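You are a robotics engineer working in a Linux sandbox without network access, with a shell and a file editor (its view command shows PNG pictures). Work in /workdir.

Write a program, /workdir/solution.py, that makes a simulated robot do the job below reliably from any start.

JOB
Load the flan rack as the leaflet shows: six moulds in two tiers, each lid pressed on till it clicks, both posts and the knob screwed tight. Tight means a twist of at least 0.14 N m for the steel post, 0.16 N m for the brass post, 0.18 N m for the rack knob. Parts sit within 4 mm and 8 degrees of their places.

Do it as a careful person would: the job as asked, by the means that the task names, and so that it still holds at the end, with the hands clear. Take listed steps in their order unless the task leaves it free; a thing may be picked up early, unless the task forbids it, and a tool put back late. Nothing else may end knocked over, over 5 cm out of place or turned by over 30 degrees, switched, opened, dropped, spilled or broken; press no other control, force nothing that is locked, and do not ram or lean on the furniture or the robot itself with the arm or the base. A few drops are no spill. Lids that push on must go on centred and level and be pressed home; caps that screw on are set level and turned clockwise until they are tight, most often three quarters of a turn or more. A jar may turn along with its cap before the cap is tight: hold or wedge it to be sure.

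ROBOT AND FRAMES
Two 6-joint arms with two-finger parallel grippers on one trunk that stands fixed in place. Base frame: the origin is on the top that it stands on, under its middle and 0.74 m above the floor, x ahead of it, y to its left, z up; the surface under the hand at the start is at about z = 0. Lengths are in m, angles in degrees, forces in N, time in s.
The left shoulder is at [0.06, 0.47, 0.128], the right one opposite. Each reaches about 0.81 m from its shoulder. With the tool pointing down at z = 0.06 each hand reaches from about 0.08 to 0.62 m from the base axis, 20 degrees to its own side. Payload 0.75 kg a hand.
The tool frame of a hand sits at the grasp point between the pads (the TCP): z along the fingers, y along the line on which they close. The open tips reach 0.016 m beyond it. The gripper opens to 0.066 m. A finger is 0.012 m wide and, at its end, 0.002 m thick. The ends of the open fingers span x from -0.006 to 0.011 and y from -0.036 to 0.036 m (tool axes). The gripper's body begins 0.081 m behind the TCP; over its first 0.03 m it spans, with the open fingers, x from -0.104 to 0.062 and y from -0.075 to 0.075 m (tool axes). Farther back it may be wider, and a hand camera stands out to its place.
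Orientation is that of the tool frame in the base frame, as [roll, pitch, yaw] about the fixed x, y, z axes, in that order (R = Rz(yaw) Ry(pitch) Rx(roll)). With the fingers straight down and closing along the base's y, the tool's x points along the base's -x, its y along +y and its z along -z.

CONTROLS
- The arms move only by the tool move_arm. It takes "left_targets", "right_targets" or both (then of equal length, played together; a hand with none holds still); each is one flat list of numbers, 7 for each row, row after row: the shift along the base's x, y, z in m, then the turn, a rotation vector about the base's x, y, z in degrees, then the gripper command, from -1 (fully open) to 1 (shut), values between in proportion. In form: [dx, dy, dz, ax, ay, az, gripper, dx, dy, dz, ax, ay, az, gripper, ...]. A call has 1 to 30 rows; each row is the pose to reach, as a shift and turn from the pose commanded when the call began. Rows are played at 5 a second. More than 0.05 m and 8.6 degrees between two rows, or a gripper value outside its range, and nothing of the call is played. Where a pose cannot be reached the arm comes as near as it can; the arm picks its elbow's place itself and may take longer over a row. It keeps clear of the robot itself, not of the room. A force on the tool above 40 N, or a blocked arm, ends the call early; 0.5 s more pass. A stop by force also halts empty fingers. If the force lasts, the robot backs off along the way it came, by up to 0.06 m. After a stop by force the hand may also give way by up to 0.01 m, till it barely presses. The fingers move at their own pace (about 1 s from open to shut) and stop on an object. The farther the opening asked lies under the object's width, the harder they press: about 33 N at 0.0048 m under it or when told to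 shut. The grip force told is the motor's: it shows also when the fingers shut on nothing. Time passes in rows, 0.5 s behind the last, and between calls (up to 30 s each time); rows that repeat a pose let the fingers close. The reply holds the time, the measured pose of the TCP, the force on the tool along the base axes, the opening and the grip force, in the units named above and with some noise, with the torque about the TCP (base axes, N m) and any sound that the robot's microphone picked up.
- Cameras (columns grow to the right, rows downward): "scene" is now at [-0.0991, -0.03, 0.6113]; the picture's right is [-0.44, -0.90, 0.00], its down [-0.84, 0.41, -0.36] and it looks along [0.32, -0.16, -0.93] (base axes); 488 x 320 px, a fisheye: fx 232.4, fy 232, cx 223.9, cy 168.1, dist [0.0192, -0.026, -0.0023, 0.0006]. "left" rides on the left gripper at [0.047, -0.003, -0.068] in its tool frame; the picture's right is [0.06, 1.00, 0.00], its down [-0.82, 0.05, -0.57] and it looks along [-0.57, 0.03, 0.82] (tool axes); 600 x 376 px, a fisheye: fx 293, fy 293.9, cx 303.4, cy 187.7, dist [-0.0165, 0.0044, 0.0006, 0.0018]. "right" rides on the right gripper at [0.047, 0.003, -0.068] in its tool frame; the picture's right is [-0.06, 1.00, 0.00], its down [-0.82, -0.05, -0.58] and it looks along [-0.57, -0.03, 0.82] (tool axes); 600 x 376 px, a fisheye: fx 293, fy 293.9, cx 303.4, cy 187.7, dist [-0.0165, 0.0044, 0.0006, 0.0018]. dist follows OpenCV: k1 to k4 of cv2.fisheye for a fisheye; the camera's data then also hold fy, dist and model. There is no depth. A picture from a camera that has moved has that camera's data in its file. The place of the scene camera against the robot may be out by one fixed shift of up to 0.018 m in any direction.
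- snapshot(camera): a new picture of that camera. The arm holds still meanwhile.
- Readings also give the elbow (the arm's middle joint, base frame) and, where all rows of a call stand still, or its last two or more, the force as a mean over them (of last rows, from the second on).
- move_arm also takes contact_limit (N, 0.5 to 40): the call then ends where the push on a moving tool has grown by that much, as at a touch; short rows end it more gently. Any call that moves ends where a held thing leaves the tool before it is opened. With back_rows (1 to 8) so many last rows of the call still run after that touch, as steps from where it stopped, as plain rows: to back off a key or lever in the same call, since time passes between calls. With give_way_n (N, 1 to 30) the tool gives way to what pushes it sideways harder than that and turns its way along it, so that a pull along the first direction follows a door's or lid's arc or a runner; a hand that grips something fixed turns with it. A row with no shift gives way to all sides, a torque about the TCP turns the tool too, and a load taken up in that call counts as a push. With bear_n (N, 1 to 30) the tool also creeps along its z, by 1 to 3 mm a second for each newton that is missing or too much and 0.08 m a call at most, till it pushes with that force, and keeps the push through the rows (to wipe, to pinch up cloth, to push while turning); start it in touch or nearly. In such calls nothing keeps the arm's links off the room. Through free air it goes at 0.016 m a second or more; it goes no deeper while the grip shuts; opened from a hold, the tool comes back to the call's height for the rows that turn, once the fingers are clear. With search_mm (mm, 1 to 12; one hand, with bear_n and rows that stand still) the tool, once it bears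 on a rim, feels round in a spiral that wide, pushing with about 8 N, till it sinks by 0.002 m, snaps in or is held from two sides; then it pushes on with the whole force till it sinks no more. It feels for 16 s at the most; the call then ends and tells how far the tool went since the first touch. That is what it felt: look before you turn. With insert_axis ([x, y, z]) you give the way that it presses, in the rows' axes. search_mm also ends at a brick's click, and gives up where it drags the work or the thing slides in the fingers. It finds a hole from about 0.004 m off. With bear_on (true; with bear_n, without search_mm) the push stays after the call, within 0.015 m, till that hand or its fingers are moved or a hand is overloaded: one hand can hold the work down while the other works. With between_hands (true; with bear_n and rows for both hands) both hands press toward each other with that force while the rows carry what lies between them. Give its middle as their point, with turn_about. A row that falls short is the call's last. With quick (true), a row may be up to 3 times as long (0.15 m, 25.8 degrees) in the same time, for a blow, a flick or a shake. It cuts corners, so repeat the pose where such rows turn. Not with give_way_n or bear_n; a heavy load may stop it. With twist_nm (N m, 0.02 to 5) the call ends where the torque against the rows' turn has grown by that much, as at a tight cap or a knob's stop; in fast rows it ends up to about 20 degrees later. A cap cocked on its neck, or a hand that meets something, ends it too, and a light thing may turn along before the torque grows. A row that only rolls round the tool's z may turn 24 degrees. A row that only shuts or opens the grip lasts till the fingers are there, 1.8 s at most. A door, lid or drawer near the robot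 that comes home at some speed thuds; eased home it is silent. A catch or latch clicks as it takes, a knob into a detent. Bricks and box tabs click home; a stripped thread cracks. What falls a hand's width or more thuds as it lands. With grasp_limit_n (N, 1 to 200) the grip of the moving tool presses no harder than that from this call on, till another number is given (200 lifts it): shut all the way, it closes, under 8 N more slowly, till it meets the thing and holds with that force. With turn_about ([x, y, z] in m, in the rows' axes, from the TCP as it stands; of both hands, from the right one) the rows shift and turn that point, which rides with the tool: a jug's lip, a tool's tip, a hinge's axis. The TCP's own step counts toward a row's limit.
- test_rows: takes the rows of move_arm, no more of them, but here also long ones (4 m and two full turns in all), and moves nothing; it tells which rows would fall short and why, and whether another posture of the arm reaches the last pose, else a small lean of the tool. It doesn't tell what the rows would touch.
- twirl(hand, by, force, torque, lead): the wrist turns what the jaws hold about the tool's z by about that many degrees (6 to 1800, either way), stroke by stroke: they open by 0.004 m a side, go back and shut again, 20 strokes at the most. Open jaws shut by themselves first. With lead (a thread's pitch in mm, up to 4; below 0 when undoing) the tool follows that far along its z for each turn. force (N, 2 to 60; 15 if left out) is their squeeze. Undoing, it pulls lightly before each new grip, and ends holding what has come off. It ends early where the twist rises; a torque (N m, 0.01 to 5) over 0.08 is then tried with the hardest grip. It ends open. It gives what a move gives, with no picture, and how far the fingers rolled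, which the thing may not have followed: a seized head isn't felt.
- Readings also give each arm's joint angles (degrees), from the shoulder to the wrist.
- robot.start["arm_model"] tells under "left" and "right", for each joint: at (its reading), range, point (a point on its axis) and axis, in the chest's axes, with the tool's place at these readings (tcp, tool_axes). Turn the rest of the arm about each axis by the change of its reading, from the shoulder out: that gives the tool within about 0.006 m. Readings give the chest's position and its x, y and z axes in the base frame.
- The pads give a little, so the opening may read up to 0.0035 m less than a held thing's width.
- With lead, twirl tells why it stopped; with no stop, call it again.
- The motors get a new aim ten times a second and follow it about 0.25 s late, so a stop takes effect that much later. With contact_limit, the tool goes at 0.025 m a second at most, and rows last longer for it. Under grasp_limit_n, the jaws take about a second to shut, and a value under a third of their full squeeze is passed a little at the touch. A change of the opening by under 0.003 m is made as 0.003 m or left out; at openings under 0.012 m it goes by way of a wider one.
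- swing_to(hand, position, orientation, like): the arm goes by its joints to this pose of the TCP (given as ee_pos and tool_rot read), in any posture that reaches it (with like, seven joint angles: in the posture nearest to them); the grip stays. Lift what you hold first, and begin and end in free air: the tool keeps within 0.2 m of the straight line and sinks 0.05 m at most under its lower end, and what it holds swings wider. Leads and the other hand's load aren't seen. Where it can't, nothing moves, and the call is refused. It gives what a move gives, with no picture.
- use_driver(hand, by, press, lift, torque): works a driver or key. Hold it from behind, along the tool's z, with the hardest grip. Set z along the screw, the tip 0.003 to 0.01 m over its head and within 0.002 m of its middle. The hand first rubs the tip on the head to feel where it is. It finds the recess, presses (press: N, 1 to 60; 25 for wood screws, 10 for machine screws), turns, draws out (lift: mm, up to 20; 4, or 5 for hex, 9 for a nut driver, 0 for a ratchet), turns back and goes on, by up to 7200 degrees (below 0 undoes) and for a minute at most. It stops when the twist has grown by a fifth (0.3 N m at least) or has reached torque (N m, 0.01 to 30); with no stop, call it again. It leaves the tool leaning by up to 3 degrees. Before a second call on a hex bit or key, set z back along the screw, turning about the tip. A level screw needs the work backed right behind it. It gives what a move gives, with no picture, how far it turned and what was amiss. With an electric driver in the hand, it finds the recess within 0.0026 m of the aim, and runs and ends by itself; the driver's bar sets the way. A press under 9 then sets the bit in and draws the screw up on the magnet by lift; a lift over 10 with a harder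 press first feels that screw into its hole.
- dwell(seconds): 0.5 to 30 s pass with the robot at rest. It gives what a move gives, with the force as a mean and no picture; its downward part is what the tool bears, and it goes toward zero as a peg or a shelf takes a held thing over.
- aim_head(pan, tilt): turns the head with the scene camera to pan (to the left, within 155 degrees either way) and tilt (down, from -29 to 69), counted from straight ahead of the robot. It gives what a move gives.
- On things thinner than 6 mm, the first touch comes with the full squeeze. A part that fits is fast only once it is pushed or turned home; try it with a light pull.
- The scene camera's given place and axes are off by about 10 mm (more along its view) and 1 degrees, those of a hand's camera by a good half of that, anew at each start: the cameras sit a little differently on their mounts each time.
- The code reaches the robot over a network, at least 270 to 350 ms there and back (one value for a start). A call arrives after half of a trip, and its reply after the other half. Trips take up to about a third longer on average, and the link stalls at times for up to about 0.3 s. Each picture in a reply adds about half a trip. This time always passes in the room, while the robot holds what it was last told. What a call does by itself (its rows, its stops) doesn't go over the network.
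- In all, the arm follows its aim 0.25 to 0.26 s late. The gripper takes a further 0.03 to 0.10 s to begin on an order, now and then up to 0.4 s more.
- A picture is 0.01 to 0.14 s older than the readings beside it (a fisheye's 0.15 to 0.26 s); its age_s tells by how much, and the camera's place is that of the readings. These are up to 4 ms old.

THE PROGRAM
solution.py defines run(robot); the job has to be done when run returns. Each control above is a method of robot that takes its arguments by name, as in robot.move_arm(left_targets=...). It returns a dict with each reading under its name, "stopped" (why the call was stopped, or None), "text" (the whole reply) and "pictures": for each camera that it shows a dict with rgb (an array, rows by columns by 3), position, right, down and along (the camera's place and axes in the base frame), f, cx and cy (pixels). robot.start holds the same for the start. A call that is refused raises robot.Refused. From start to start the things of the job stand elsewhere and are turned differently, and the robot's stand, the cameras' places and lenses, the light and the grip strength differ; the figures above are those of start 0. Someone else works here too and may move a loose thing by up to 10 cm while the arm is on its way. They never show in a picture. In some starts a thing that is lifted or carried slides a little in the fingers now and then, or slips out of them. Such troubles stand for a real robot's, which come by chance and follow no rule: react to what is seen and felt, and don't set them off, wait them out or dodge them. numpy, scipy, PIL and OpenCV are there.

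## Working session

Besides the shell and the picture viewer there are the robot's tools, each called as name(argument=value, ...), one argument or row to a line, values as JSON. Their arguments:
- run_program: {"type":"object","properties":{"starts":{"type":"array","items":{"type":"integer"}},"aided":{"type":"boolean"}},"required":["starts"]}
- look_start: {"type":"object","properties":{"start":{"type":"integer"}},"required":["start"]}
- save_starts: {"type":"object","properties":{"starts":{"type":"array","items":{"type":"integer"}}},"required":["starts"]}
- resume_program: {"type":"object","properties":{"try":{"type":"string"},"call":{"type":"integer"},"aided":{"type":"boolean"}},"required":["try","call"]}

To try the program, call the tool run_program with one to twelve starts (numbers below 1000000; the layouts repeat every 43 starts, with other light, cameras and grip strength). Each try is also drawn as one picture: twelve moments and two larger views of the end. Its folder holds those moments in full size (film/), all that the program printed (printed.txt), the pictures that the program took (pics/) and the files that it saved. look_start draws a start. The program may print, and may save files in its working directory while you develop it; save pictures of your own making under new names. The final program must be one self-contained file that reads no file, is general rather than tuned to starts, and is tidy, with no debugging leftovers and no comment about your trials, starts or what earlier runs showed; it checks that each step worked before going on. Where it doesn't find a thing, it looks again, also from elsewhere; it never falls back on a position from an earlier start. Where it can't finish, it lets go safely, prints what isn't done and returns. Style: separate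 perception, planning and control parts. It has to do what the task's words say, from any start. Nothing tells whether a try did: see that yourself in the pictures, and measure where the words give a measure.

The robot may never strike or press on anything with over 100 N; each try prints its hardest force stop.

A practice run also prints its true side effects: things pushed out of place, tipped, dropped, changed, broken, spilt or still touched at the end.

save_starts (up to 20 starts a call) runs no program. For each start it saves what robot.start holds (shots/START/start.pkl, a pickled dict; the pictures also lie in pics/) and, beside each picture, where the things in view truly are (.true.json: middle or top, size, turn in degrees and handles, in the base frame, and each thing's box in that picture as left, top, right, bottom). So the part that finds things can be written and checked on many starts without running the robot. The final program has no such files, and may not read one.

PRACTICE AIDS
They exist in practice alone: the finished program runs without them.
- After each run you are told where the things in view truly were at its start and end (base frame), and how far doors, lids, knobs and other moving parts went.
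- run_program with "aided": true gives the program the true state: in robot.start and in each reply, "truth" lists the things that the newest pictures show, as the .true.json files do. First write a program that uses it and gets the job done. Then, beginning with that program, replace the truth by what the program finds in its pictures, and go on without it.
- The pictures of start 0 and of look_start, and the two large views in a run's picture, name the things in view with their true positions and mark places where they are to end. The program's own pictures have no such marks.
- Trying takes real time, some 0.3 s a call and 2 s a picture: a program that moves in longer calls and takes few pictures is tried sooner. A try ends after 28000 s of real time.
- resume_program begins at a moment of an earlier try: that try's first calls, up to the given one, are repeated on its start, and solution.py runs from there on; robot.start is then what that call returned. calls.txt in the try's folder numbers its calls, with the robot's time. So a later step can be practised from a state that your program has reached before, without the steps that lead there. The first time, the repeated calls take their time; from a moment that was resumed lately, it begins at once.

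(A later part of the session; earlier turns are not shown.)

```bash
cd /workdir && sed -n 1,330p src/g_job.py
```

```text
# ======================================================================================
# The job
# ======================================================================================
TIER = [MOULD] * 3 + [LID] * 3
LEAFLET = TIER + [STEEL, SHELF, BRASS] + TIER + [COVER, KNOB]
PATIENCE = 12
STAGING_REACH = 0.53
SURE = 0.35
TWIST_MARGIN = 0.03
THREAD_PLAY = 14 * MM


class Job:
    """Knows where the rack and the loose parts are, and works through the leaflet."""

    def __init__(self, robot):
        self.arms = [Arm(robot, 'left'), Arm(robot, 'right')]
        self.shoulders = [arm.kin.shoulder for arm in self.arms]
        self.rack = self.ground = self.slack = None
        self.loose, self.missed, self.doubts, self.fixed, self.surveys = [], [], [], TRUNK, 0

    # ---------------------------------------------------------------- getting about
    def obstacles(self, without=None):
        things = self.loose + (self.rack.parts if self.rack else [])
        held = [arm.held for arm in self.arms]
        return np.vstack([self.fixed, part_obstacles(t for t in things if t is not without and t not in held)])

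    def go(self, arm, goal, avoiding=()):
        for stop in waypoints(arm.tool, goal):
            arm.follow(route(arm.kin, arm.tool, stop, arm.points(), np.vstack([self.obstacles(), *avoiding])))

    def park(self, arm):
        goal = park_pose(arm.kin)
        if np.linalg.norm(step_between(arm.tool, goal)[:3]) > 30 * MM:
            self.go(arm, goal)

    def travel(self, arm, goal, avoiding=()):
        for other in self.arms:
            if other is not arm:
                self.park(other)
        self.go(arm, goal, avoiding)

    # ---------------------------------------------------------------- finding things
    def overview(self):
        pictures = []
        for arm in self.arms:
            arm.aim_fingers(FULL_GAP)
            for tool in overview_poses(arm.kin, self.surveys):
                self.travel(arm, tool)
                pictures.append(arm.look())
        self.surveys += 1
        return pictures

    def pinned(self, pictures):
        return [arm.pin(picture) for arm in self.arms for picture in pictures if picture.camera == arm.side]

    def circle_plate(self, arm, kind, place):
        """Sightings of a plate from several sides."""
        sightings = []
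        for tool in calibration_poses(arm.kin, place):
            if arm.kin.stretch(tool) < arm.kin.longest:
                self.travel(arm, tool)
                picture = arm.look()
                fit = sight_plate(picture, kind, place)
                if fit.support > 0.5:
                    sightings.append((picture.joints, inverse(fit.pose) @ picture.pose))
                    place = fit.pose[:3, 3] * [1, 1, 0]
        if len(sightings) < 4:
            raise Trouble('the %s does not show well enough' % kind.name)
        return sightings

    def prepare(self):
        """Calibrate the arms, one on the base and one on the shelf, and take stock of the table."""
        for arm in self.arms:
            arm.draw_in()
        pictures = self.overview()
        for arm in self.arms:
            own = [picture for picture in pictures if picture.camera == arm.side]
            arm.mount = finger_mount(own, arm.kin, arm.offsets)
        places = find_plates(self.pinned(pictures))
        arms = sorted(self.arms, key=lambda arm: flat_distance(arm.kin.shoulder, places[0])
                      - flat_distance(arm.kin.shoulder, places[1]))
        plates = [Thing(kind, upright(place)) for kind, place in zip((BASE, SHELF), places)]
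        sightings = [self.circle_plate(arm, plate.kind, plate.position) for arm, plate in zip(arms, plates)]
        mounts = [arm.mount for arm in arms]
        for _ in range(2):
            ground = Ground(self.pinned(pictures), plates)
            for arm, plate, seen, mount in zip(arms, plates, sightings, mounts):
                arm.offsets, arm.mount, plate.pose = solve_calibration(
                    arm.kin, mount, seen, ground.level(plate.position, PLATE_RADIUS))
        base = plates[0]
        second = best_sighting([picture for picture in self.pinned(pictures) if picture.camera == arms[1].side],
                               base.position, partial(sight_plate, kind=BASE, near=base.position))
        if second.support < 0.5:
            raise Trouble('the %s hand does not see the base' % arms[1].side)
        turns = shoulder_errors([arm.kin.shoulder for arm in arms], [base.pose, second.pose])
        for arm, turn in zip(arms, turns):
            arm.offsets[0] += turn * arm.kin.swing
        base.pose = upright(arms[0].kin.shoulder, turns[0]) @ pose(-arms[0].kin.shoulder) @ base.pose
        self.rack = Rack(base)
        self.note_stock(self.pinned(pictures))

    def astray(self):
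        """The parts that lie on the rack, but not in their places."""
        return [thing for thing in self.loose if self.rack.bears(thing)]

    def out_of_order(self, thing):
        return self.rack.bears(thing) or lies(thing.pose)

    def note_stock(self, pictures):
        self.ground, found = take_stock(pictures, self.rack.parts + self.astray(), self.shoulders, self.missed)
        self.loose, self.fixed = self.astray() + found, ground_obstacles(self.ground)

    def survey(self):
        """Look over the whole table again."""
        pictures = self.overview()
        fit = best_sighting(pictures, self.rack.base.position,
                            partial(search_rack, rack=self.rack, blockers=solids_of(self.astray())))
        if not self.astray():
            if fit.support < SURE:
                raise Trouble('the rack is not in view')
            self.rack.move_to(fit.pose)
        self.note_stock(pictures)

    def others(self, thing):
        return solids_of(other for other in self.loose + self.rack.parts if other is not thing)

    def refind(self, arm, thing, within):
        """Update the pose of a loose thing from a new picture."""
        fit = sight_loose(arm.look(), thing, within, self.others(thing), (8 if self.rack.bears(thing) else 0.4) * DEG)
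        if fit.support < SURE:
            self.loose.remove(thing)
            self.missed.append(thing)
            raise Trouble('the %s is not where it was seen' % thing.kind.name)
        thing.pose = at_rest(fit.pose, (2 if thing.kind.period else 4) * DEG)

    def approach(self, move, target, into_seat):
        """Look at the thing from near by. Gives the move that suits what shows; None if the choice no longer holds."""
        arm, thing, axis = move.arm, move.thing, move.thing.pose[:3, 2]
        arm.aim_fingers(FULL_GAP)
        anywhere_near = part_obstacles([thing]) + [0, 0, 0.1, 0, 0]
        self.travel(arm, viewpoint(arm.kin, thing, thing.pose @ move.grasp, self.obstacles()), [anywhere_near])
        self.refind(arm, thing, 30 * MM)
        if thing.pose[:3, 2] @ axis < np.cos(35 * DEG):
            return None
        return plan_move(arm, thing, target, self.obstacles(thing), into_seat)

    def see_rack(self, picture, blockers=()):
        """The base's pose as this picture shows it."""
        fit = sight_rack(picture, self.rack, [*blockers, *solids_of(
            thing for thing in self.loose if all(thing is not arm.held for arm in self.arms))])
        if fit.support < SURE:
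            raise Trouble('the rack is not where it was seen')
        return fit.pose

    def see_hold(self, arm, picture):
        """Note how the held thing sits in the fingers now; tells whether that shows."""
        fit = sight_held(picture, arm.held.kind, arm.tool, arm.hold)
        if not arm.grips(arm.held.kind):
            raise Trouble('the %s has left the hand' % arm.held.kind.name)
        if fit.support > SURE:
            arm.hold = inverse(arm.tool) @ fit.pose
        return fit.support > SURE

    def preview(self, move, seat):
        """Look at the seat with the empty hand, turned as it will be when it brings the part; gives the seat as seen."""
        arm, kind = move.arm, move.thing.kind
        arm.aim_fingers(FULL_GAP)
        tool = raised(turned(self.rack.base.pose @ seat, move.turn) @ move.grasp, kind.entry)
        self.hover(arm, tool, lift_needed(tool[None], hand_points(FULL_GAP), self.obstacles(), 4 * MM)[0])
        picture = arm.look()
        self.rack.move_to(self.see_rack(picture))
        if kind is not LID:
            return seat
        mould = self.rack.open_mould()
        fit = sight_seated_mould(picture, mould.pose, self.others(mould))
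        if fit.support < SURE:
            raise Trouble('the mould that is to get its lid does not show')
        mould.pose = fit.pose
        return self.rack.seat(kind)

    # ---------------------------------------------------------------- choosing
    def best_move(self, things, target, into_seat):
        return cheapest(plan_move(arm, thing, target, self.obstacles(thing), into_seat)
                        for thing in things for arm in self.arms)

    def spots_for(self, thing, arm):
        """Free places on the table, near the thing and well within this arm's reach."""
        others = [other for other in self.loose + self.rack.parts if other is not thing]
        size = max(thing.kind.radius, thing.kind.height / 2)
        return free_spots(self.ground, others, size, [thing.position, arm.kin.shoulder], 0.3)

    def rescue(self, thing):
        """The move that puts a part back on the table, and its place there.

        That is upright, unless the part lies pointing a way in which it is awkward to stand up.
        """
        obstacles, plans = self.obstacles(thing), []
        for arm in self.arms:
            for spot in self.spots_for(thing, arm) if lies(thing.pose) else [thing.home]:
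                move = plan_move(arm, thing, spot, obstacles, False)
                plans += [(move, spot)] if move else []
                plans += plan_turning(arm, thing, spot, obstacles) if lies(thing.pose) else []
        if not plans:
            raise Trouble('neither hand can set the %s right' % thing.kind.name)
        return min(plans, key=lambda plan: plan[0].cost)

    def choose(self, kind, target):
        """The next move for a part of this kind, and the spot on the table for it, unless it goes to its seat.

        A part that is astray or lies is set right first; one that the wrong hand reaches is put ready for the other.
        """
        for thing in self.loose:
            if self.out_of_order(thing):
                return self.rescue(thing)
        things = [thing for thing in self.loose if thing.kind is kind]
        things = [thing for thing in things if thing.staged] or things
        if not things:
            self.missed.clear()
            raise Trouble('no %s is in view' % kind.name)
        direct = self.best_move(things, target, True)
        if direct and (things[0].staged or tilt_of(-direct.grasp) < 9 * DEG):
            return direct, None
        spots = free_spots(self.ground, self.loose + self.rack.parts, kind.radius, self.shoulders, STAGING_REACH)
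        second = self.best_move([Thing(kind, spot) for spot in spots], target, True)
        first = second and self.best_move(things, second.thing.pose, False)
        if first and (not direct or first.cost + second.cost + STAGING_COST < direct.cost):
            return first, second.thing.pose
        if not direct:
            raise Trouble('neither hand can bring the %s to its place' % kind.name)
        return direct, None

    # ---------------------------------------------------------------- taking and putting
    def grasp(self, arm, thing, grasp):
        """From over the thing, bring the fingers round it and shut them."""
        kind, tool = thing.kind, thing.pose @ grasp
        arm.shunned.append(tool)
        arm.move(raised(tool, thing.clear - 5 * MM), 10 * MM)
        arm.settle(tool, tolerance=1.5 * MM)
        arm.move(tool, 10 * MM)
        arm.centre(tool)
        if np.linalg.norm(step_between(arm.tool, tool)[:3]) > 5 * MM:
            raise Trouble('the fingers do not get round the %s' % kind.name)
        arm.hold = inverse(arm.tool) @ thing.pose
        arm.hold[1, 3] -= apply(arm.hold, kind.tips * UP)[1]
        arm.shut(kind.squeeze)
        if not arm.grips(kind):
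            raise Trouble('the fingers have not got the %s' % kind.name)
        arm.shunned.pop()

    def take(self, move):
        """Pick up the thing that the hand has come near to."""
        arm, thing, kind = move.arm, move.thing, move.thing.kind
        arm.aim_fingers(kind.opening)
        self.travel(arm, raised(thing.pose @ move.grasp, thing.clear))
        self.refind(arm, thing, 0)
        self.grasp(arm, thing, move.grasp)
        arm.held = thing
        if lies(thing.pose):
            arm.lift(kind.tips + 22 * MM)
        else:
            arm.lift((28 if self.rack.bears(thing) else 22) * MM, thing.pose[:3, 2])

    def hover(self, arm, tool, height):
        """Go over a pose of the tool, by some way more than the height if the arm reaches there."""
        poses = [raised(tool, height + extra) for extra in (HOVER, 10 * MM, 6 * MM)]
        self.travel(arm, next((p for p in poses if arm.kin.stretch(p) < arm.kin.longest - MM), poses[-1]))

    def release(self, arm, thing):
        """Open the fingers and raise them straight up till they are clear of the thing."""
        arm.open(thing.kind.opening)
        rise = thing.extent[1, 2] + 8 * MM - apply(arm.tool, TIP)[2]
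        if rise > 0:
            arm.lift(rise)

    def lay_down(self, arm):
        """Put the held thing on the table: at its home, if the way in which it sits in the fingers allows that."""
        thing = arm.held
        thing.home = plan_laying(arm, self.spots_for(thing, arm), self.obstacles())
        self.hover(arm, thing.home @ inverse(arm.hold), 8 * MM)
        if not lies(thing.home):
            self.see_hold(arm, arm.look())
        tool = thing.home @ inverse(arm.hold)
        arm.move(raised(tool, 5 * MM), 6 * MM)
        arm.move(raised(tool, -3 * MM), 2 * MM, touching=True)
        thing.pose = thing.home
        self.release(arm, thing)

    def enter(self, arm, kind, tool, reach):
        """Dip the part in the fingers into the mouth of its seat; tells whether it has gone in.

        Where it lands on the rim, it is lifted and tried again, first in the same spot, then around it.
        """
        foot, drop = arm.hold[:3, 3], min(kind.entry - kind.rest, 6 * MM)
        mouth = raised(tool, kind.entry)

        def height():
            return apply(arm.tool, foot)[2] - apply(mouth, foot)[2]

        arm.move(arm.before_dip(mouth, foot, 5 * MM), 6 * MM)
        arm.sounds.clear()
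        rim, depth = -np.inf, max(arm.give(foot, 9), 7 * MM)
        for shift in [np.zeros(3)] * 2 + list(reach * heading(np.array([0, 180, 120, 300, 60, 240]) * DEG)):
            arm.settle(pose(shift) @ mouth, foot, arm.dip_way(foot))
            arm.dip(foot, -depth - height(), depth + 2 * MM)
            if kind is LID and height() > -drop:
                arm.press(10)
            rim = max(rim, height())
            if arm.clicked() or height() < max(-0.5 * drop, rim - 0.7 * drop):
                return True
            arm.dip(foot, 5 * MM - height(), 2.5 * MM)
        return False

    def sink(self, arm, kind, tool):
        """Lower the part, which has entered its seat, all the way."""
        def height():
            return step_between(tool, arm.tool)[2] - kind.rest

        foot = arm.hold[:3, 3]
        depth = max(arm.give(foot, 4), 4 * MM)
        if kind.period:
            arm.move(raised(tool, -2 * MM), 2.5 * MM, touching=True)
        if height() > 0.5 * MM:
            arm.dip(foot, -depth - height(), depth + 1.5 * MM)
        if not -8 * MM < height() < (6 if kind.period else 3.5) * MM:
            raise Trouble('the %s does not go into its seat' % kind.name)

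    def line_up(self, arm, seat):
```

```bash
cd /workdir && sed -n 330,610p src/g_job.py
```

```text
    def line_up(self, arm, seat):
        """Bring the held part over its seat and take a last look; gives the tool's pose that seats it."""
        kind = arm.held.kind
        self.hover(arm, self.rack.base.pose @ seat @ inverse(arm.hold), kind.entry)
        picture = arm.look()
        if not self.see_hold(arm, picture):
            raise Trouble('the %s does not sit right in the hand' % kind.name)
        if not kind.period:
            base = self.see_rack(picture, Thing(kind, arm.tool @ arm.hold).solids())
            if kind is not LID:
                self.rack.move_to(base)
            elif flat_distance(base[:3, 3], self.rack.base.position) > 5 * MM:
                raise Trouble('the rack has moved')
        return self.rack.base.pose @ seat @ inverse(arm.hold)

    def on_stud(self, arm, seat):
        """Whether a picture, too, shows the part in the fingers down on its stud."""
        kind, picture = arm.held.kind, arm.look()
        if not self.see_hold(arm, picture):
            return False
        self.rack.move_to(self.see_rack(picture, Thing(kind, arm.tool @ arm.hold).solids()))
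        off = (inverse(self.rack.base.pose @ seat) @ arm.tool @ arm.hold)[:3, 3]
        return np.hypot(*off[:2]) < 3 * MM and off[2] < kind.entry - 2.5 * MM

    def insert(self, arm, seat):
        """Put the held part into its seat."""
        thing, kind = arm.held, arm.held.kind
        for reach in (1.4 * MM, 2.2 * MM, 3 * MM):
            tool = self.line_up(arm, seat)
            if self.enter(arm, kind, tool, reach):
                self.sink(arm, kind, tool)
                if not kind.twist or self.on_stud(arm, seat):
                    thing.pose = self.rack.base.pose @ seat
                    return
                arm.lift(kind.entry, pace=5 * MM)
        raise Trouble('the %s does not find its way in' % kind.name)

    def press_home(self, arm):
        """Let go of the lid, so that it lies level, and press beside its knob till it clicks."""
        arm.open(LID.width + 6 * MM)
        for force in (22, 27, 32):
            if arm.clicked():
                return
            try:
                arm.press(force)
            except Trouble:
                arm.relax()
        if not arm.clicked():
            raise Trouble('the lid does not click')

    def sits_right(self, arm, thing, seat):
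        """Look at a part that has been put in its seat, note where it is, and tell whether that will do."""
        kind = thing.kind
        arm.aim_fingers(FULL_GAP)
        self.travel(arm, viewpoint(arm.kin, thing, arm.tool, self.obstacles()))
        picture = arm.look()
        if not kind.period:
            self.rack.move_to(self.see_rack(picture))
        place = self.rack.base.pose @ seat
        fit = sight(picture, kind, place, self.others(thing), (0.4 if kind is MOULD else 3) * DEG)
        if fit.support < SURE:
            raise Trouble('the %s does not show in its place' % kind.name)
        off = inverse(place) @ fit.pose
        thing.pose = upright(fit.pose[:3, 3], yaw_of(fit.pose))
        return (np.hypot(*off[:2, 3]) < (6 if kind.period else 3) * MM and abs(off[2, 3]) < 4 * MM
                and tilt_of(off) < 5 * DEG and abs(yaw_of(off)) < 2.5 * DEG)

    def reseat(self, move, seat):
        """Take a part that sits askew, lift it a little and set it down in its place."""
        arm, thing, kind = move.arm, move.thing, move.thing.kind
        lift = (4 if kind.period else 11) * MM
        arm.aim_fingers(kind.opening)
        self.travel(arm, raised(thing.pose @ move.grasp, kind.clear))
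        self.grasp(arm, thing, move.grasp)
        arm.lift(lift, pace=5 * MM)
        tool = self.rack.base.pose @ seat @ inverse(arm.hold)
        if kind.period:
            arm.move(raised(tool, lift), 5 * MM)
        elif not self.enter(arm, kind, tool, 2 * MM):
            arm.held = thing
            raise Trouble('the %s does not find its way in' % kind.name)
        self.sink(arm, kind, tool)
        self.release(arm, thing)

    def inspect(self, move, seat):
        """Make sure that the part sits in its seat, setting it right if need be."""
        thing = move.thing
        for _ in range(2):
            if self.sits_right(move.arm, thing, seat):
                break
            self.reseat(move, seat)
        else:
            if not self.sits_right(move.arm, thing, seat):
                raise Trouble('the %s does not sit in its place' % thing.kind.name)
        place = self.rack.base.pose @ seat
        thing.pose = turned(place, yaw_of(inverse(place) @ thing.pose))

    def add(self, kind):
        """Put the next part on the rack, or bring it a stage nearer."""
        seat = self.rack.seat(kind)
        move, spot = self.choose(kind, self.rack.base.pose @ seat)
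        tool = move.thing.pose @ move.grasp
        try:
            if spot is None:
                self.put_on(move, seat)
            else:
                self.put_ready(move, spot)
        except Trouble:
            move.arm.shunned.append(tool)
            raise

    def put_ready(self, move, spot):
        """Take the thing and stand it on this spot of the table."""
        move = self.approach(move, spot, False)
        if move is None:
            return
        move.thing.staged, move.thing.home = not self.out_of_order(move.thing), turned(spot, move.turn)
        self.take(move)
        self.lay_down(move.arm)

    def put_on(self, move, seat):
        """Take the thing and put it in its seat on the rack."""
        seat = self.preview(move, seat)
        move = self.approach(move, self.rack.base.pose @ seat, True)
        if move is None:
            return
        arm, thing, kind, seat = move.arm, move.thing, move.thing.kind, turned(seat, move.turn)
        thing.home = thing.pose
        self.take(move)
        self.insert(arm, seat)
        if kind.twist:
            arm.held, self.slack = None, arm
        elif kind is LID:
            self.press_home(arm)
            self.release(arm, thing)
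            try:
                self.inspect(move, seat)
            except Trouble as trouble:
                self.doubts.append('a lid has clicked, but %s' % trouble)
                self.clear_hands()
                thing.pose = self.rack.base.pose @ seat
        else:
            self.release(arm, thing)
            self.inspect(move, seat)
        self.loose.remove(thing)
        self.rack.parts.append(thing)

    # ---------------------------------------------------------------- screwing
    def start_thread(self, arm, thing):
        """Turn the part, which is still in the fingers, so that its thread takes, and let go of it."""
        arm.swivel(arm.hold[:3, 3], min(arm.roll_left(1), 150 * DEG))
        arm.open(thing.kind.width + THREAD_PLAY, bearing_on=True)

    def back_to_thread(self, arm, thing):
        """After a trouble, come over the part that is being screwed on. If it has gone, it is to be put on again."""
        kind = thing.kind
        arm.aim_fingers(kind.width + THREAD_PLAY)
        tool = upright(thing.position) @ grasp_of(kind, arm.kin.azimuth(thing.position), 0)
        self.travel(arm, raised(tool, kind.rest + kind.clear))
        try:
            self.see_thread(arm, thing, kind.rest / 2)
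        except Trouble:
            self.rack.parts.remove(thing)
            self.slack = None
            raise

    def see_thread(self, arm, thing, height):
        """Look at the part that is being screwed on; gives its height over its seat."""
        fit = sight(arm.look(), thing.kind, raised(thing.pose, height), tilt=DEG)
        if fit.support < SURE:
            raise Trouble('the %s does not show on its stud' % thing.kind.name)
        shift = (apply(fit.pose, thing.kind.tips * UP) - thing.position) * [1, 1, 0]
        self.rack.move_to(pose(shift) @ self.rack.base.pose)
        return fit.pose[2, 3] - thing.position[2]

    def regrip(self, arm, thing, height, squeeze):
        """Roll the open fingers back and take the part on the wrist's axis; gives its height over its seat."""
        for share in (1 / 3, 1 / 2, 1):
            arm.roll(-share * arm.roll_left(-1))
            arm.idle_twists.append(-arm.twist)
        height = self.see_thread(arm, thing, height)
        arm.centre(raised(upright(thing.position) @ grasp_of(thing.kind, tool_yaw(arm.tool), 0), height))
        arm.shut(squeeze)
        if not arm.grips(thing.kind):
            raise Trouble('the fingers have not got the %s' % thing.kind.name)
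        return height

    def tighten(self):
        """Screw the last part down, stroke by stroke, till it bears its twist.

        The knob's twist passes through both posts, so they get as much. The steel post gets more still,
        and a second stroke, lest it give way later and turn the shelf.
        """
        arm, thing = self.slack, self.rack.parts[-1]
        kind, height, squeeze, borne = thing.kind, thing.kind.rest, thing.kind.squeeze, 0.0
        goal = KNOB.twist + TWIST_MARGIN * (3 if kind is STEEL else 1)
        if arm.grips(kind):
            self.start_thread(arm, thing)
        else:
            self.back_to_thread(arm, thing)
        arm.move(raised(upright(thing.position) @ grasp_of(kind, tool_yaw(arm.tool), 0), height), 5 * MM)
        for _ in range(14):
            height = self.regrip(arm, thing, height, squeeze)
            earlier, borne = borne, arm.wind(goal, snug=borne > 0)
            if borne >= kind.twist + TWIST_MARGIN and (kind is not STEEL or earlier > arm.SNUG):
                self.slack = None
                self.release(arm, thing)
                return
            if borne > arm.SNUG:
                squeeze = min(1.25 * squeeze, 50)
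            arm.open(kind.width + THREAD_PLAY)
        raise Trouble('the %s does not come tight' % kind.name)

    # ---------------------------------------------------------------- the whole
    def clear_hands(self):
        """Put down what is held and bring the hands up."""
        for arm in self.arms:
            if arm.held and arm.grips(arm.held.kind):
                self.rise(arm)
                self.lay_down(arm)
            if arm.grip > 0.99:
                arm.open(min(arm.gap + 14 * MM, FULL_GAP))
            self.rise(arm)

    def rise(self, arm):
        if not arm.aim_known:
            arm.relax()
        height = lift_needed(arm.tool[None], arm.points(), self.obstacles(), 15 * MM)[0]
        if height > 0:
            arm.lift(height)

    def undone(self):
        placed = len(self.rack.parts) - 1 if self.rack else 0
        tighten = ['tighten the ' + self.rack.parts[-1].kind.name] if self.slack else []
        return tighten + ['put on a ' + kind.name for kind in LEAFLET[placed:]]

    def step(self):
        if self.rack is None:
            self.prepare()
        elif self.slack:
            self.tighten()
        else:
            self.add(LEAFLET[len(self.rack.parts) - 1])

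    def work(self):
        """Go step by step. After any trouble, clear the hands and look over the table before trying again."""
        in_vain, in_order = 0, True
        while self.undone() and in_vain < PATIENCE:
            before = len(self.undone())
            try:
                if not in_order:
                    self.clear_hands()
                    if self.rack:
                        self.survey()
                self.step()
                in_order = True
            except Trouble as trouble:
                print('Trouble: %s.' % trouble)
                in_order = False
            in_vain = in_vain + 1 if len(self.undone()) == before else 0
        try:
            self.clear_hands()
            for arm in self.arms:
                self.park(arm)
        except Trouble as trouble:
            print('Trouble: %s.' % trouble)


def run(robot):
    job = Job(robot)
    job.work()
    for doubt in job.doubts:
        print('Not sure: %s.' % doubt)
    print('Not done: %s.' % ', '.join(job.undone()) if job.undone() else 'The rack is loaded.')
```

```bash
cd /workdir && cat dev/harness.py dev/drop2.py my/v.py my/t.sh my/build.sh my/st.py; ls runs | tail -30
```

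```text
# ---- dev harness ----
import pickle, traceback, os, time, re, builtins
LOGF = TRACE = None
def _load(run):
    out = []
    with open('/workdir/runs/%s/log.pkl' % run, 'rb') as f:
        while True:
            try: x = pickle.load(f)
            except Exception: break
            out.append(x)
    files = sorted((f for f in os.listdir('/workdir/runs/%s/pics' % run) if f.endswith('.png') and not f.startswith('000')), key=lambda f: int(f.split('_')[0]))
    shots = [p for x in out if x['kind'] == 'call' for p in ((x.get('r') or {}).get('pictures') or {}).values() if 'path' not in p]
    for p, f in zip(shots[::-1], files[::-1]): p['path'] = '/workdir/runs/%s/pics/%s' % (run, f)
    return out
def _unpack(r):
    if not r.get('pictures'): return r
    return dict(r, pictures={k: p if 'rgb' in p else dict(p, rgb=cv2.imread(p['path'])[..., ::-1]) for k, p in r['pictures'].items()})
def note(kind, **kw):
    if kind == 'call' and kw.get('r') and kw['r'].get('pictures'):
        kw['r'] = dict(kw['r'], pictures={k: {a: b for a, b in p.items() if a != 'rgb'} for k, p in kw['r']['pictures'].items()})
    if LOGF: pickle.dump(dict(kind=kind, **kw), LOGF); LOGF.flush()
def say(*a):
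    if TRACE:
        builtins.print('#%d' % REC.n, *['%.2f' % x if isinstance(x, (float, np.floating)) else x for x in a], file=TRACE, flush=True)
def print(*a):
    say('!!', *a); builtins.print('#%d' % REC.n, *[str(x)[:150] for x in a])
    _TROUBLES.append(a)
    if len(_TROUBLES) > _MOST[0]: raise RuntimeError('enough')
_TROUBLES, _MOST = [], [9]
_PLAIN = re.compile(r"^(t|(left|right)_[a-z_ ]+|chest \w+|head pan, tilt|(left|right) joints allow.*?):")
class Recorder:
    def __init__(s, robot, past=(), start=None):
        s.robot, s.past, s.n, s.truth, s.t = robot, list(past), 0, [], 0
        s.start = start or robot.start
        s.Refused = getattr(robot, 'Refused', Exception)
        note('start', r=s.start, n=0)
    def __getattr__(s, name):
        def call(**kw):
            s.n += 1
            if s.past:
                l = s.past.pop(0)
                assert l['name'] == name, ('replay differs', s.n, l['name'], name)
                if l.get('refused'):
                    note('call', name=name, kw=kw, refused=l['refused'], n=s.n); raise s.Refused(l['refused'])
                r = _unpack(l['r'])
            else:
                try: r = getattr(s.robot, name)(**kw)
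                except s.Refused as e:
                    note('call', name=name, kw=kw, refused=str(e), n=s.n); say('   REFUSED', name, str(e)[:300]); raise
            ex = [l for l in r['text'].split('\n') if l.strip() and not _PLAIN.match(l)] if name != 'snapshot' else []
            if ex: say('     >', name, ' | '.join(ex)[:400])
            note('call', name=name, kw=kw, r=r, n=s.n); s.last = r; s.t = r.get('t', s.t)
            if r.get('truth'): s.truth = r['truth']
            return r
        return call
_fit_edges, _LASTFIT = fit_edges, [None]
def fit_edges(picture, model, guess, sigma, reaches, covered=None):
    f = _fit_edges(picture, model, guess, sigma, reaches, covered); _LASTFIT[0] = (model, covered, f); return f
def _traced(name, guess_of):
    inner = globals()[name]
    def outer(picture, *a, **kw):
        f = inner(picture, *a, **kw); model, covered, _ = _LASTFIT[0]
        P = np.vstack([apply(f.pose, e.points) for e in model(apply(inverse(f.pose), picture.pose[:3, 3]))])
        if covered: P = P[~covered(P)]
        label, guess = guess_of(*a, **kw); d = step_between(guess, f.pose)
        note('fit', n=REC.n, name=name + ' ' + label, fit=tuple(f), guess=guess, cam=picture.pose.copy(), shot=getattr(picture, 'shot', None), pixels=picture.project(P).astype(np.float32), hand=(picture.camera, picture.joints, picture.gap), tool=getattr(picture, 'tool', None), blockers=[x for x in list(a) + list(kw.values()) if isinstance(x, list)], parts=[(t.kind.name, t.pose.copy()) for t in JOB[0].rack.parts])
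        say('    ', name, label, 'shot', getattr(picture, 'shot', None), 'sup', f.support, f.matches, 'd', d[:3] / MM, d[3:] / DEG)
        return f
    globals()[name] = outer
_traced('sight', lambda kind, guess, *a, **k: (kind.name, guess))
_traced('search_fallen', lambda kind, place, *a: (kind.name, upright(place)))
_traced('sight_held', lambda kind, tool, hold: (kind.name, tool @ hold))
_traced('sight_rack', lambda rack, *a, **k: ('rack', rack.base.pose))
def _after(cls, name, fn, before=None):
    inner = getattr(cls, name)
    def outer(self, *a, **kw):
        if before: before(self, *a, **kw)
        r = inner(self, *a, **kw)
        if fn: fn(self, r, *a, **kw)
        return r
    setattr(cls, name, outer)
_TRUE = {'mould': 'flan mould', 'lid': 'mould lid', 'shelf': 'rack shelf', 'cover': 'rack cover', 'steel post': 'steel post', 'base': 'flan rack base'}
def _true(thing):
    T = [t for t in REC.truth if t['name'] == _TRUE.get(thing.kind.name)]
    return min(T, key=lambda t: np.linalg.norm(np.r_[t['centre'][:2], t['foot_top_z'][0]] - thing.position), default=None)
def _true_text(job, thing):
    t, b = _true(thing), _true(job.rack.base)
    if not t: return ''
    s = 'true %s z %.1f tilt %s yaw %s' % (np.array(t['centre'][:2]) / MM, t['foot_top_z'][0] / MM, t['tilt'], t['yaw'])
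    if b and job.rack.bears(thing):
        d = np.array(t['centre'][:2]) - b['centre'][:2]
        s += ' r %.1f ang %.1f dyaw %.1f base %s %s' % (np.hypot(*d) / MM, wrap(np.arctan2(d[1], d[0]) - (b['yaw'] + 30) * DEG, 120 * DEG) / DEG, wrap((t['yaw'] - b['yaw']) * DEG, thing.kind.period or 7) / DEG, np.array(b['centre'][:2]) / MM, b['yaw'])
    return s
def _move_text(m): return '%s %s at %s lean %.0f yaw %.0f cost %.0f' % (m.arm.side, m.thing.kind.name, m.thing.position / MM, tilt_of(-m.grasp) / DEG, tool_yaw(m.thing.pose @ m.grasp) / DEG, m.cost)
JOB = []
_after(Job, 'work', None, JOB.append)
_after(Arm, 'look', lambda s, p: (setattr(p, 'shot', REC.n), setattr(p, 'tool', s.tool)))
def _settled(s, r, target, point=TIP, way=UP, **k):
    d = apply(s.tool, point) - apply(target, point)
    say('     settle n', REC.n - s.__dict__.pop('_n0'), (d - way * d[2])[:2] / MM, 'z', d[2] / MM, 'tilt', step_between(target, s.tool)[3:5] / DEG, 'elbow %.0f' % (s.q[2] / DEG))
    s._dip = (target, way)
def _dipped(s, r, point, rise, short):
    target, way = s._dip; d = apply(s.tool, point) - apply(target, point)
    say('     dip', rise / MM, (d - way * d[2])[:2] / MM, 'z', d[2] / MM, 'n', REC.n - s.__dict__.pop('_n1'), 'bias', s.bias[1] / DEG)
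_after(Arm, 'settle', _settled, lambda s, *a, **k: setattr(s, '_n0', REC.n))
_after(Arm, 'dip', _dipped, lambda s, *a, **k: setattr(s, '_n1', REC.n))
_after(Arm, 'shut', lambda s, r, *a: say('     shut gap', s.gap / MM, 'N', s.squeeze))
_after(Arm, 'roll', lambda s, r, angle: say('       roll %.0f twist' % (angle / DEG), s.twist, 'F', np.array(REC.last[s.side + '_contact_force'])))
_after(Arm, 'press', lambda s, r, force: say('     press', force, 'moved', rot(-s.kin.azimuth(s.tool[:3, 3]) * UP) @ (apply(s.tool, TIP) - s.__dict__.pop('_p0')) / MM, 'lean %.0f' % (tilt_of(-s.tool) / DEG), _rel(s, LID)), lambda s, force: setattr(s, '_p0', apply(s.tool, TIP)))
class _P(pickle.Pickler):
    def persistent_id(s, o): return ('kind', o.name) if isinstance(o, Kind) else ('robot', 0) if isinstance(o, Recorder) else None
class _U(pickle.Unpickler):
    def persistent_load(s, i): return REC if i[0] == 'robot' else next(k for k in list(STOCK) + [BASE] if k.name == i[1])
def _plain(job):
    things = job.loose + (job.rack.parts if job.rack else [])
    return dict(things=[t.__dict__ for t in things], nloose=len(job.loose), level=job.rack.level, ground=job.ground.__dict__, slack=job.slack and job.slack.side,
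                rest={k: v for k, v in job.__dict__.items() if k not in ('arms', 'rack', 'ground', 'slack', 'loose', 'missed')},
                arms=[{k: v for k, v in a.__dict__.items() if k not in ('kin', 'held', 'robot')} for a in job.arms])
def _restore(job, d):
    things = [Thing(t['kind'], t['pose']) for t in d['things']]
    for t, x in zip(things, d['things']): t.__dict__.update(x)
    job.loose, parts = things[:d['nloose']], things[d['nloose']:]
    job.rack = Rack(parts[0]); job.rack.parts, job.rack.level = parts, d['level']
    job.ground = Ground.__new__(Ground); job.ground.__dict__.update(d['ground']); job.__dict__.update(d['rest'])
    for a, x in zip(job.arms, d['arms']): a.__dict__.update(x)
    job.slack = next((a for a in job.arms if a.side == d['slack']), None)
def _step(s):
    say('=== t %.0f cpu %.0f' % (REC.t, time.process_time()), s.undone()[0], len(s.undone()))
    if s.rack:
        import gzip
        with gzip.open('state_%d.pkl' % REC.n, 'wb') as f: _P(f).dump(_plain(s))
_after(Job, 'step', None, _step)
_after(Job, 'preview', lambda s, r, move, seat: say('  preview seat shift', step_between(seat, s.rack.seat(move.thing.kind))[:3] / MM))
_after(Job, 'sink', lambda s, r, arm, kind, tool: say('  lowered', step_between(tool, arm.tool)[:3] / MM, arm.sounds, _rel(arm, kind)))
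_after(Job, 'on_stud', lambda s, r, arm, seat: say('  on stud', r, (inverse(s.rack.base.pose @ seat) @ arm.tool @ arm.hold)[:3, 3] / MM, _true_text(s, Thing(arm.held.kind, arm.tool @ arm.hold))))
_after(Arm, 'swivel', lambda s, r, p, a: say('  swivel', a / DEG, 'foot moved', (apply(s.tool, p) - s.__dict__.pop('_f0')) / MM), lambda s, p, a: setattr(s, '_f0', apply(s.tool, p)))
_after(Job, 'press_home', lambda s, r, arm: say('  pressed', _rel(arm, LID)))
_after(Arm, 'wind', lambda s, r, *a, **k: say('   wound', np.array(r) * 100, 'idle', np.mean(s.idle_twists)))
def _rel(arm, kind):
    if kind is not LID: return str()
    p = apply(arm.tool, TIP); near = lambda name: min([t for t in REC.truth if t['name'] == name], key=lambda t: np.hypot(*(np.array(t['centre']) - p)[:2]) + abs(t['foot_top_z'][1] - p[2]), default=None)
    a, b = near('mould lid'), near('flan mould')
    return 'lid-mould %s z %.0f tilt %s/%s' % ((np.array(a['centre']) - b['centre'])[:2] / MM, (a['foot_top_z'][0] - b['foot_top_z'][0]) / MM, a['tilt'], b['tilt']) if a and b else str()
_after(Job, 'choose', lambda s, r, kind, target: say('  choose', _move_text(r[0]), 'spot', None if r[1] is None else r[1][:2, 3] / MM, 'seat', target[:3, 3] / MM))
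_after(Job, 'take', lambda s, r, m: say('  took', _move_text(m), _true_text(s, m.thing)))
_after(Job, 'release', None, lambda s, arm, thing: say('  release: foot', (arm.tool @ arm.hold)[:3, 3] / MM, 'tilt %.1f' % (tilt_of(arm.tool @ arm.hold) / DEG), 'q', arm.q / DEG, _true_text(s, thing)))
_after(Job, 'lay_down', lambda s, r, arm: say('  laid down', [(t['name'], t['tilt']) for t in REC.truth if t['tilt'] > 5]))
_plan_laying = plan_laying
def plan_laying(arm, *a):
    r = _plan_laying(arm, *a); say('  laying', 'home' if r is arm.held.home else 'ELSEWHERE', r[:3, 3] / MM, 'tilt %.0f' % (tilt_of(r) / DEG)); return r
_after(Job, 'refind', lambda s, r, arm, thing, w: tilt_of(thing.pose) > DEG and say('  refound', thing.extent[0] / MM, 'axis', thing.pose[:3, 2] * 100, 'q', arm.q / DEG, _true_text(s, thing)))
_after(Job, 'inspect', lambda s, r, move, seat: say('  placed', _true_text(s, move.thing)))
_after(Job, 'regrip', lambda s, r, arm, thing, h, sq: say('   regrip h', r / MM, 'N', sq, _true_text(s, thing), '| plate', _true_text(s, [p for p in s.rack.parts if p.kind.period][-1])))
_after(Job, 'note_stock', lambda s, r, p: (say('  stock', '; '.join('%s %s' % (t.kind.name, (t.position / MM).round()) for t in s.loose), 'base', s.rack.base.position / MM, yaw_of(s.rack.base.pose) / DEG, 'offsets', *[a.offsets / DEG for a in s.arms]), note('stock', n=REC.n, ground=s.ground.__dict__, loose=[(t.kind.name, t.pose) for t in s.loose])))
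np.set_printoptions(precision=1, suppress=True, linewidth=200, sign=' ')
_job = run
def run(robot):
    global REC, LOGF, TRACE
    cv2.setNumThreads(1)
    LOGF, TRACE = open('log.pkl', 'wb'), open('trace.txt', 'w')
    start = None
    if RESUME:
        start = pickle.load(open('/workdir/runs/%s/log.pkl' % RESUME[0], 'rb'))['r']
    REC = Recorder(robot, (), start)
    if RESUME:
        import gzip
        REC.n = RESUME[1]; init = Job.__init__
        def resumed(job, robot):
            init(job, robot); _restore(job, _U(gzip.open('/workdir/runs/%s/state_%d.pkl' % RESUME)).load())
        Job.__init__ = resumed
    try: _job(REC)
    except Exception: say(traceback.format_exc()); builtins.print(traceback.format_exc()[-600:])
    finally:
        say('end t %.0f cpu %.0f' % (REC.t, time.process_time())); LOGF.close(); TRACE.close()

_MOST[0] = 24
LEAFLET[:] = TIER + [STEEL, SHELF, BRASS, COVER]
_DROPS = {STEEL: 3, SHELF: 2, BRASS: 2, COVER: 1}
_ARMED, _DROPPED = [], []
_rng = []
def _arm_drop(job, r, move):
    if not _rng: _rng.append(np.random.default_rng(int(abs(job.rack.base.position[0]) * 1e6)))
    if _DROPS.get(move.thing.kind) and not job.out_of_order(move.thing): _ARMED[:] = [move.thing]
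_after(Job, 'take', _arm_drop)
_send = Arm.send
def _dropping(s, steps, aim, **options):
    if not (_ARMED and s.held is _ARMED[0] and len(steps) > 7):
        return _send(s, steps, aim, **options)
    thing = _ARMED.pop(); _DROPS[thing.kind] -= 1
    k = int(len(steps) * _rng[0].uniform(0.2, 0.7))
    rows = np.array([[*step[:3], *step[3:] / DEG, s.grip] for step in steps])[:k + 3]
    rows[k:, 6] = 1 - 2 * (s.gap + 9 * MM) / FULL_GAP
    s.read(s.robot.move_arm(**{s.side + '_targets': rows.ravel().tolist()})); s.guess_aim()
    at = nudged(s.kin.forward(s.aim), np.zeros(6))[:3, 3]
    say('DROP', thing.kind.name, 'row', k, 'of', len(steps), 'hand', at / MM, 'from base %.0f' % (flat_distance(at, JOB[0].rack.base.position) / MM), s.sounds[-1:])
    _DROPPED[:] = [thing.kind]
    raise Trouble('test drop')
Arm.send = _dropping
_SEEN = {}
def _remember(s, p):
    for t in REC.truth: _SEEN[t['name']] = (REC.n, t)
_after(Arm, 'look', _remember)
def _landed(job, r, pictures):
    if _DROPPED:
        kind = _DROPPED.pop(); n, t = _SEEN.get(_TRUE.get(kind.name, kind.name), (0, None)); b = _SEEN['flan rack base'][1]
        say('LANDED', kind.name, 'seen', n, t and (np.array(t['centre']) / MM, 'tilt', t['tilt'], 'from base %.0f' % (flat_distance(t['centre'], b['centre']) / MM)), 'base', np.array(b['centre']) / MM, b['yaw'],
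            'believed', [x.position / MM for x in job.loose if x.kind is kind])
_after(Job, 'note_stock', _landed)
def _quick(job):
    arm, thing = job.slack, job.rack.parts[-1]
    job.start_thread(arm, thing); job.slack = None; job.release(arm, thing)
"""v.py RUN shots [cols zoom [x0,y0,x1,y1]] : pictures (turned upright) with the fitted edges."""
import os,sys,pickle,cv2,numpy as np
sys.path.insert(0,'/workdir/my')
def load(run):
    out=[]
    with open('/workdir/runs/%s/log.pkl'%run,'rb') as f:
        while True:
            try: x=pickle.load(f)
            except Exception: break
            out.append(x)
    files = sorted((f for f in os.listdir('/workdir/runs/%s/pics' % run) if f.endswith('.png') and not f.startswith('000')), key=lambda f: int(f.split('_')[0]))
    shots = [p for x in out if x['kind'] == 'call' for p in ((x.get('r') or {}).get('pictures') or {}).values() if 'path' not in p]
    for p, f in zip(shots[::-1], files[::-1]): p['path'] = '/workdir/runs/%s/pics/%s' % (run, f)
    return out,{l['n']:l for l in out if l['kind']=='call'}
def data_of(C,n):
    p=list(C[n]['r']['pictures'].values())[0]
    return dict(p,rgb=cv2.imread(p['path'])[...,::-1])
def sheet(ims,cols,out='/workdir/my/a.png'):
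    h=max(i.shape[0] for i in ims); w=max(i.shape[1] for i in ims)
    ims=[cv2.copyMakeBorder(i,0,h-i.shape[0],0,w-i.shape[1],0) for i in ims]
    while len(ims)%cols: ims.append(0*ims[0])
    cv2.imwrite(out,np.vstack([np.hstack(ims[i:i+cols]) for i in range(0,len(ims),cols)]))
def draw(rgb,sets,label,zoom,box=None):
    x0,y0,x1,y1=box or (0,0,rgb.shape[1],rgb.shape[0])
    im=cv2.resize(np.ascontiguousarray(rgb[y0:y1,x0:x1,::-1]).astype(np.float32),None,fx=zoom,fy=zoom,interpolation=cv2.INTER_CUBIC).clip(0,255)
    im=(255*(im/255)**.8).astype(np.uint8)
    for px,col in zip(sets,[(255,255,0),(255,0,255),(0,255,0),(0,255,255)]*9):
        for u in (px-[x0,y0]+.5)*zoom-.5: cv2.circle(im,tuple(u.round().astype(int).clip(-9999,9999).tolist()),1,col,-1)
    im=np.ascontiguousarray(im[::-1,::-1]); cv2.putText(im,label,(4,16),0,.55,(0,255,255),2); return im
if __name__=='__main__':
    a=sys.argv; ims=[]; zoom=float(a[4]) if len(a)>4 else 1.1; box=tuple(map(int,a[5].split(','))) if len(a)>5 else None; logs={}
    for item in a[2].split(','):
        run,n=(a[1]+item.split(':')[0],item.split(':')[1]) if ':' in item else (a[1],item)
        bare=n.endswith('b'); n=int(n.rstrip('b'))
        if run not in logs: logs[run]=load(run)
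        L,C=logs[run]; F=[] if bare else [l for l in L if l['kind']=='fit' and l['shot']==n]
        ims.append(draw(data_of(C,n)['rgb'],[l['pixels'] for l in F],item+' '+' '.join('%.2f'%l['fit'][1] for l in F),zoom,box))
    sheet(ims,int(a[3]) if len(a)>3 else 3)
# t.sh RUN FROM TO : trace between two calls, rolls folded
awk -v a=$2 -v b=$3 '{n=substr($1,2)+0} n>=a&&n<=b' /workdir/runs/$1/trace.txt | awk '/ roll /{printf "%s%s/%s ", (r?"":"      "), $3,$5; r=1; next} {if(r)print ""; r=0; print}' | sed 's/  */ /g; s/\[ /[/g' | cut -c1-${4:-200}
# usage: build.sh [RUN CALL | final]
cd /workdir; cat src/[a-g]_*.py > my/core.py
if [ "$1" = final ]; then cp my/core.py solution.py
else ( cat my/core.py; if [ -n "$1" ]; then echo "RESUME = ('$1', $2)"; else echo "RESUME = None"; fi; cat dev/harness.py ) > solution.py; fi
python -c "import ast;ast.parse(open('solution.py').read())"
"""Load a saved state of a run into a Job (no robot)."""
import sys,gzip,pickle; sys.path.insert(0,'/workdir/my')
import core
from core import *
np.set_printoptions(precision=1,suppress=True,linewidth=200,sign=' ')
class R:
    class Refused(Exception): pass
class U(pickle.Unpickler):
    def persistent_load(s,i): return R if i[0]=='robot' else next(k for k in list(STOCK)+[BASE] if k.name==i[1])
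def state(run,n):
    import cv2
    r=pickle.load(open('/workdir/runs/%s/log.pkl'%run,'rb'))['r']; R.start=r
    job=Job(R); d=U(gzip.open('/workdir/runs/%s/state_%d.pkl'%(run,n))).load()
    things=[Thing(t['kind'],t['pose']) for t in d['things']]
    for t,x in zip(things,d['things']): t.__dict__.update(x)
    job.loose,parts=things[:d['nloose']],things[d['nloose']:]
    job.rack=Rack(parts[0]); job.rack.parts,job.rack.level=parts,d['level']
    job.ground=Ground.__new__(Ground); job.ground.__dict__.update(d['ground']); job.__dict__.update(d['rest'])
    for a,x in zip(job.arms,d['arms']): a.__dict__.update(x)
    return job
def text(m): return '%s lean %.0f yaw %.0f cost %.0f'%(m.arm.side[0],tilt_of(-m.grasp)/DEG,tool_yaw(m.thing.pose@m.grasp)/DEG,m.cost) if m else '-'
022_start17
022_start18
022_start19
022_start4
023_start17
024_start17
025_start43
025_start48
025_start50
025_start54
025_start59
025_start61
026_start8
027_start8
028_start8
029_start44
029_start45
029_start46
029_start49
029_start52
029_start55
030_start49
031_start49
032_start44
033_start44
034_start46
035_start47
035_start56
035_start58
035_start62
```

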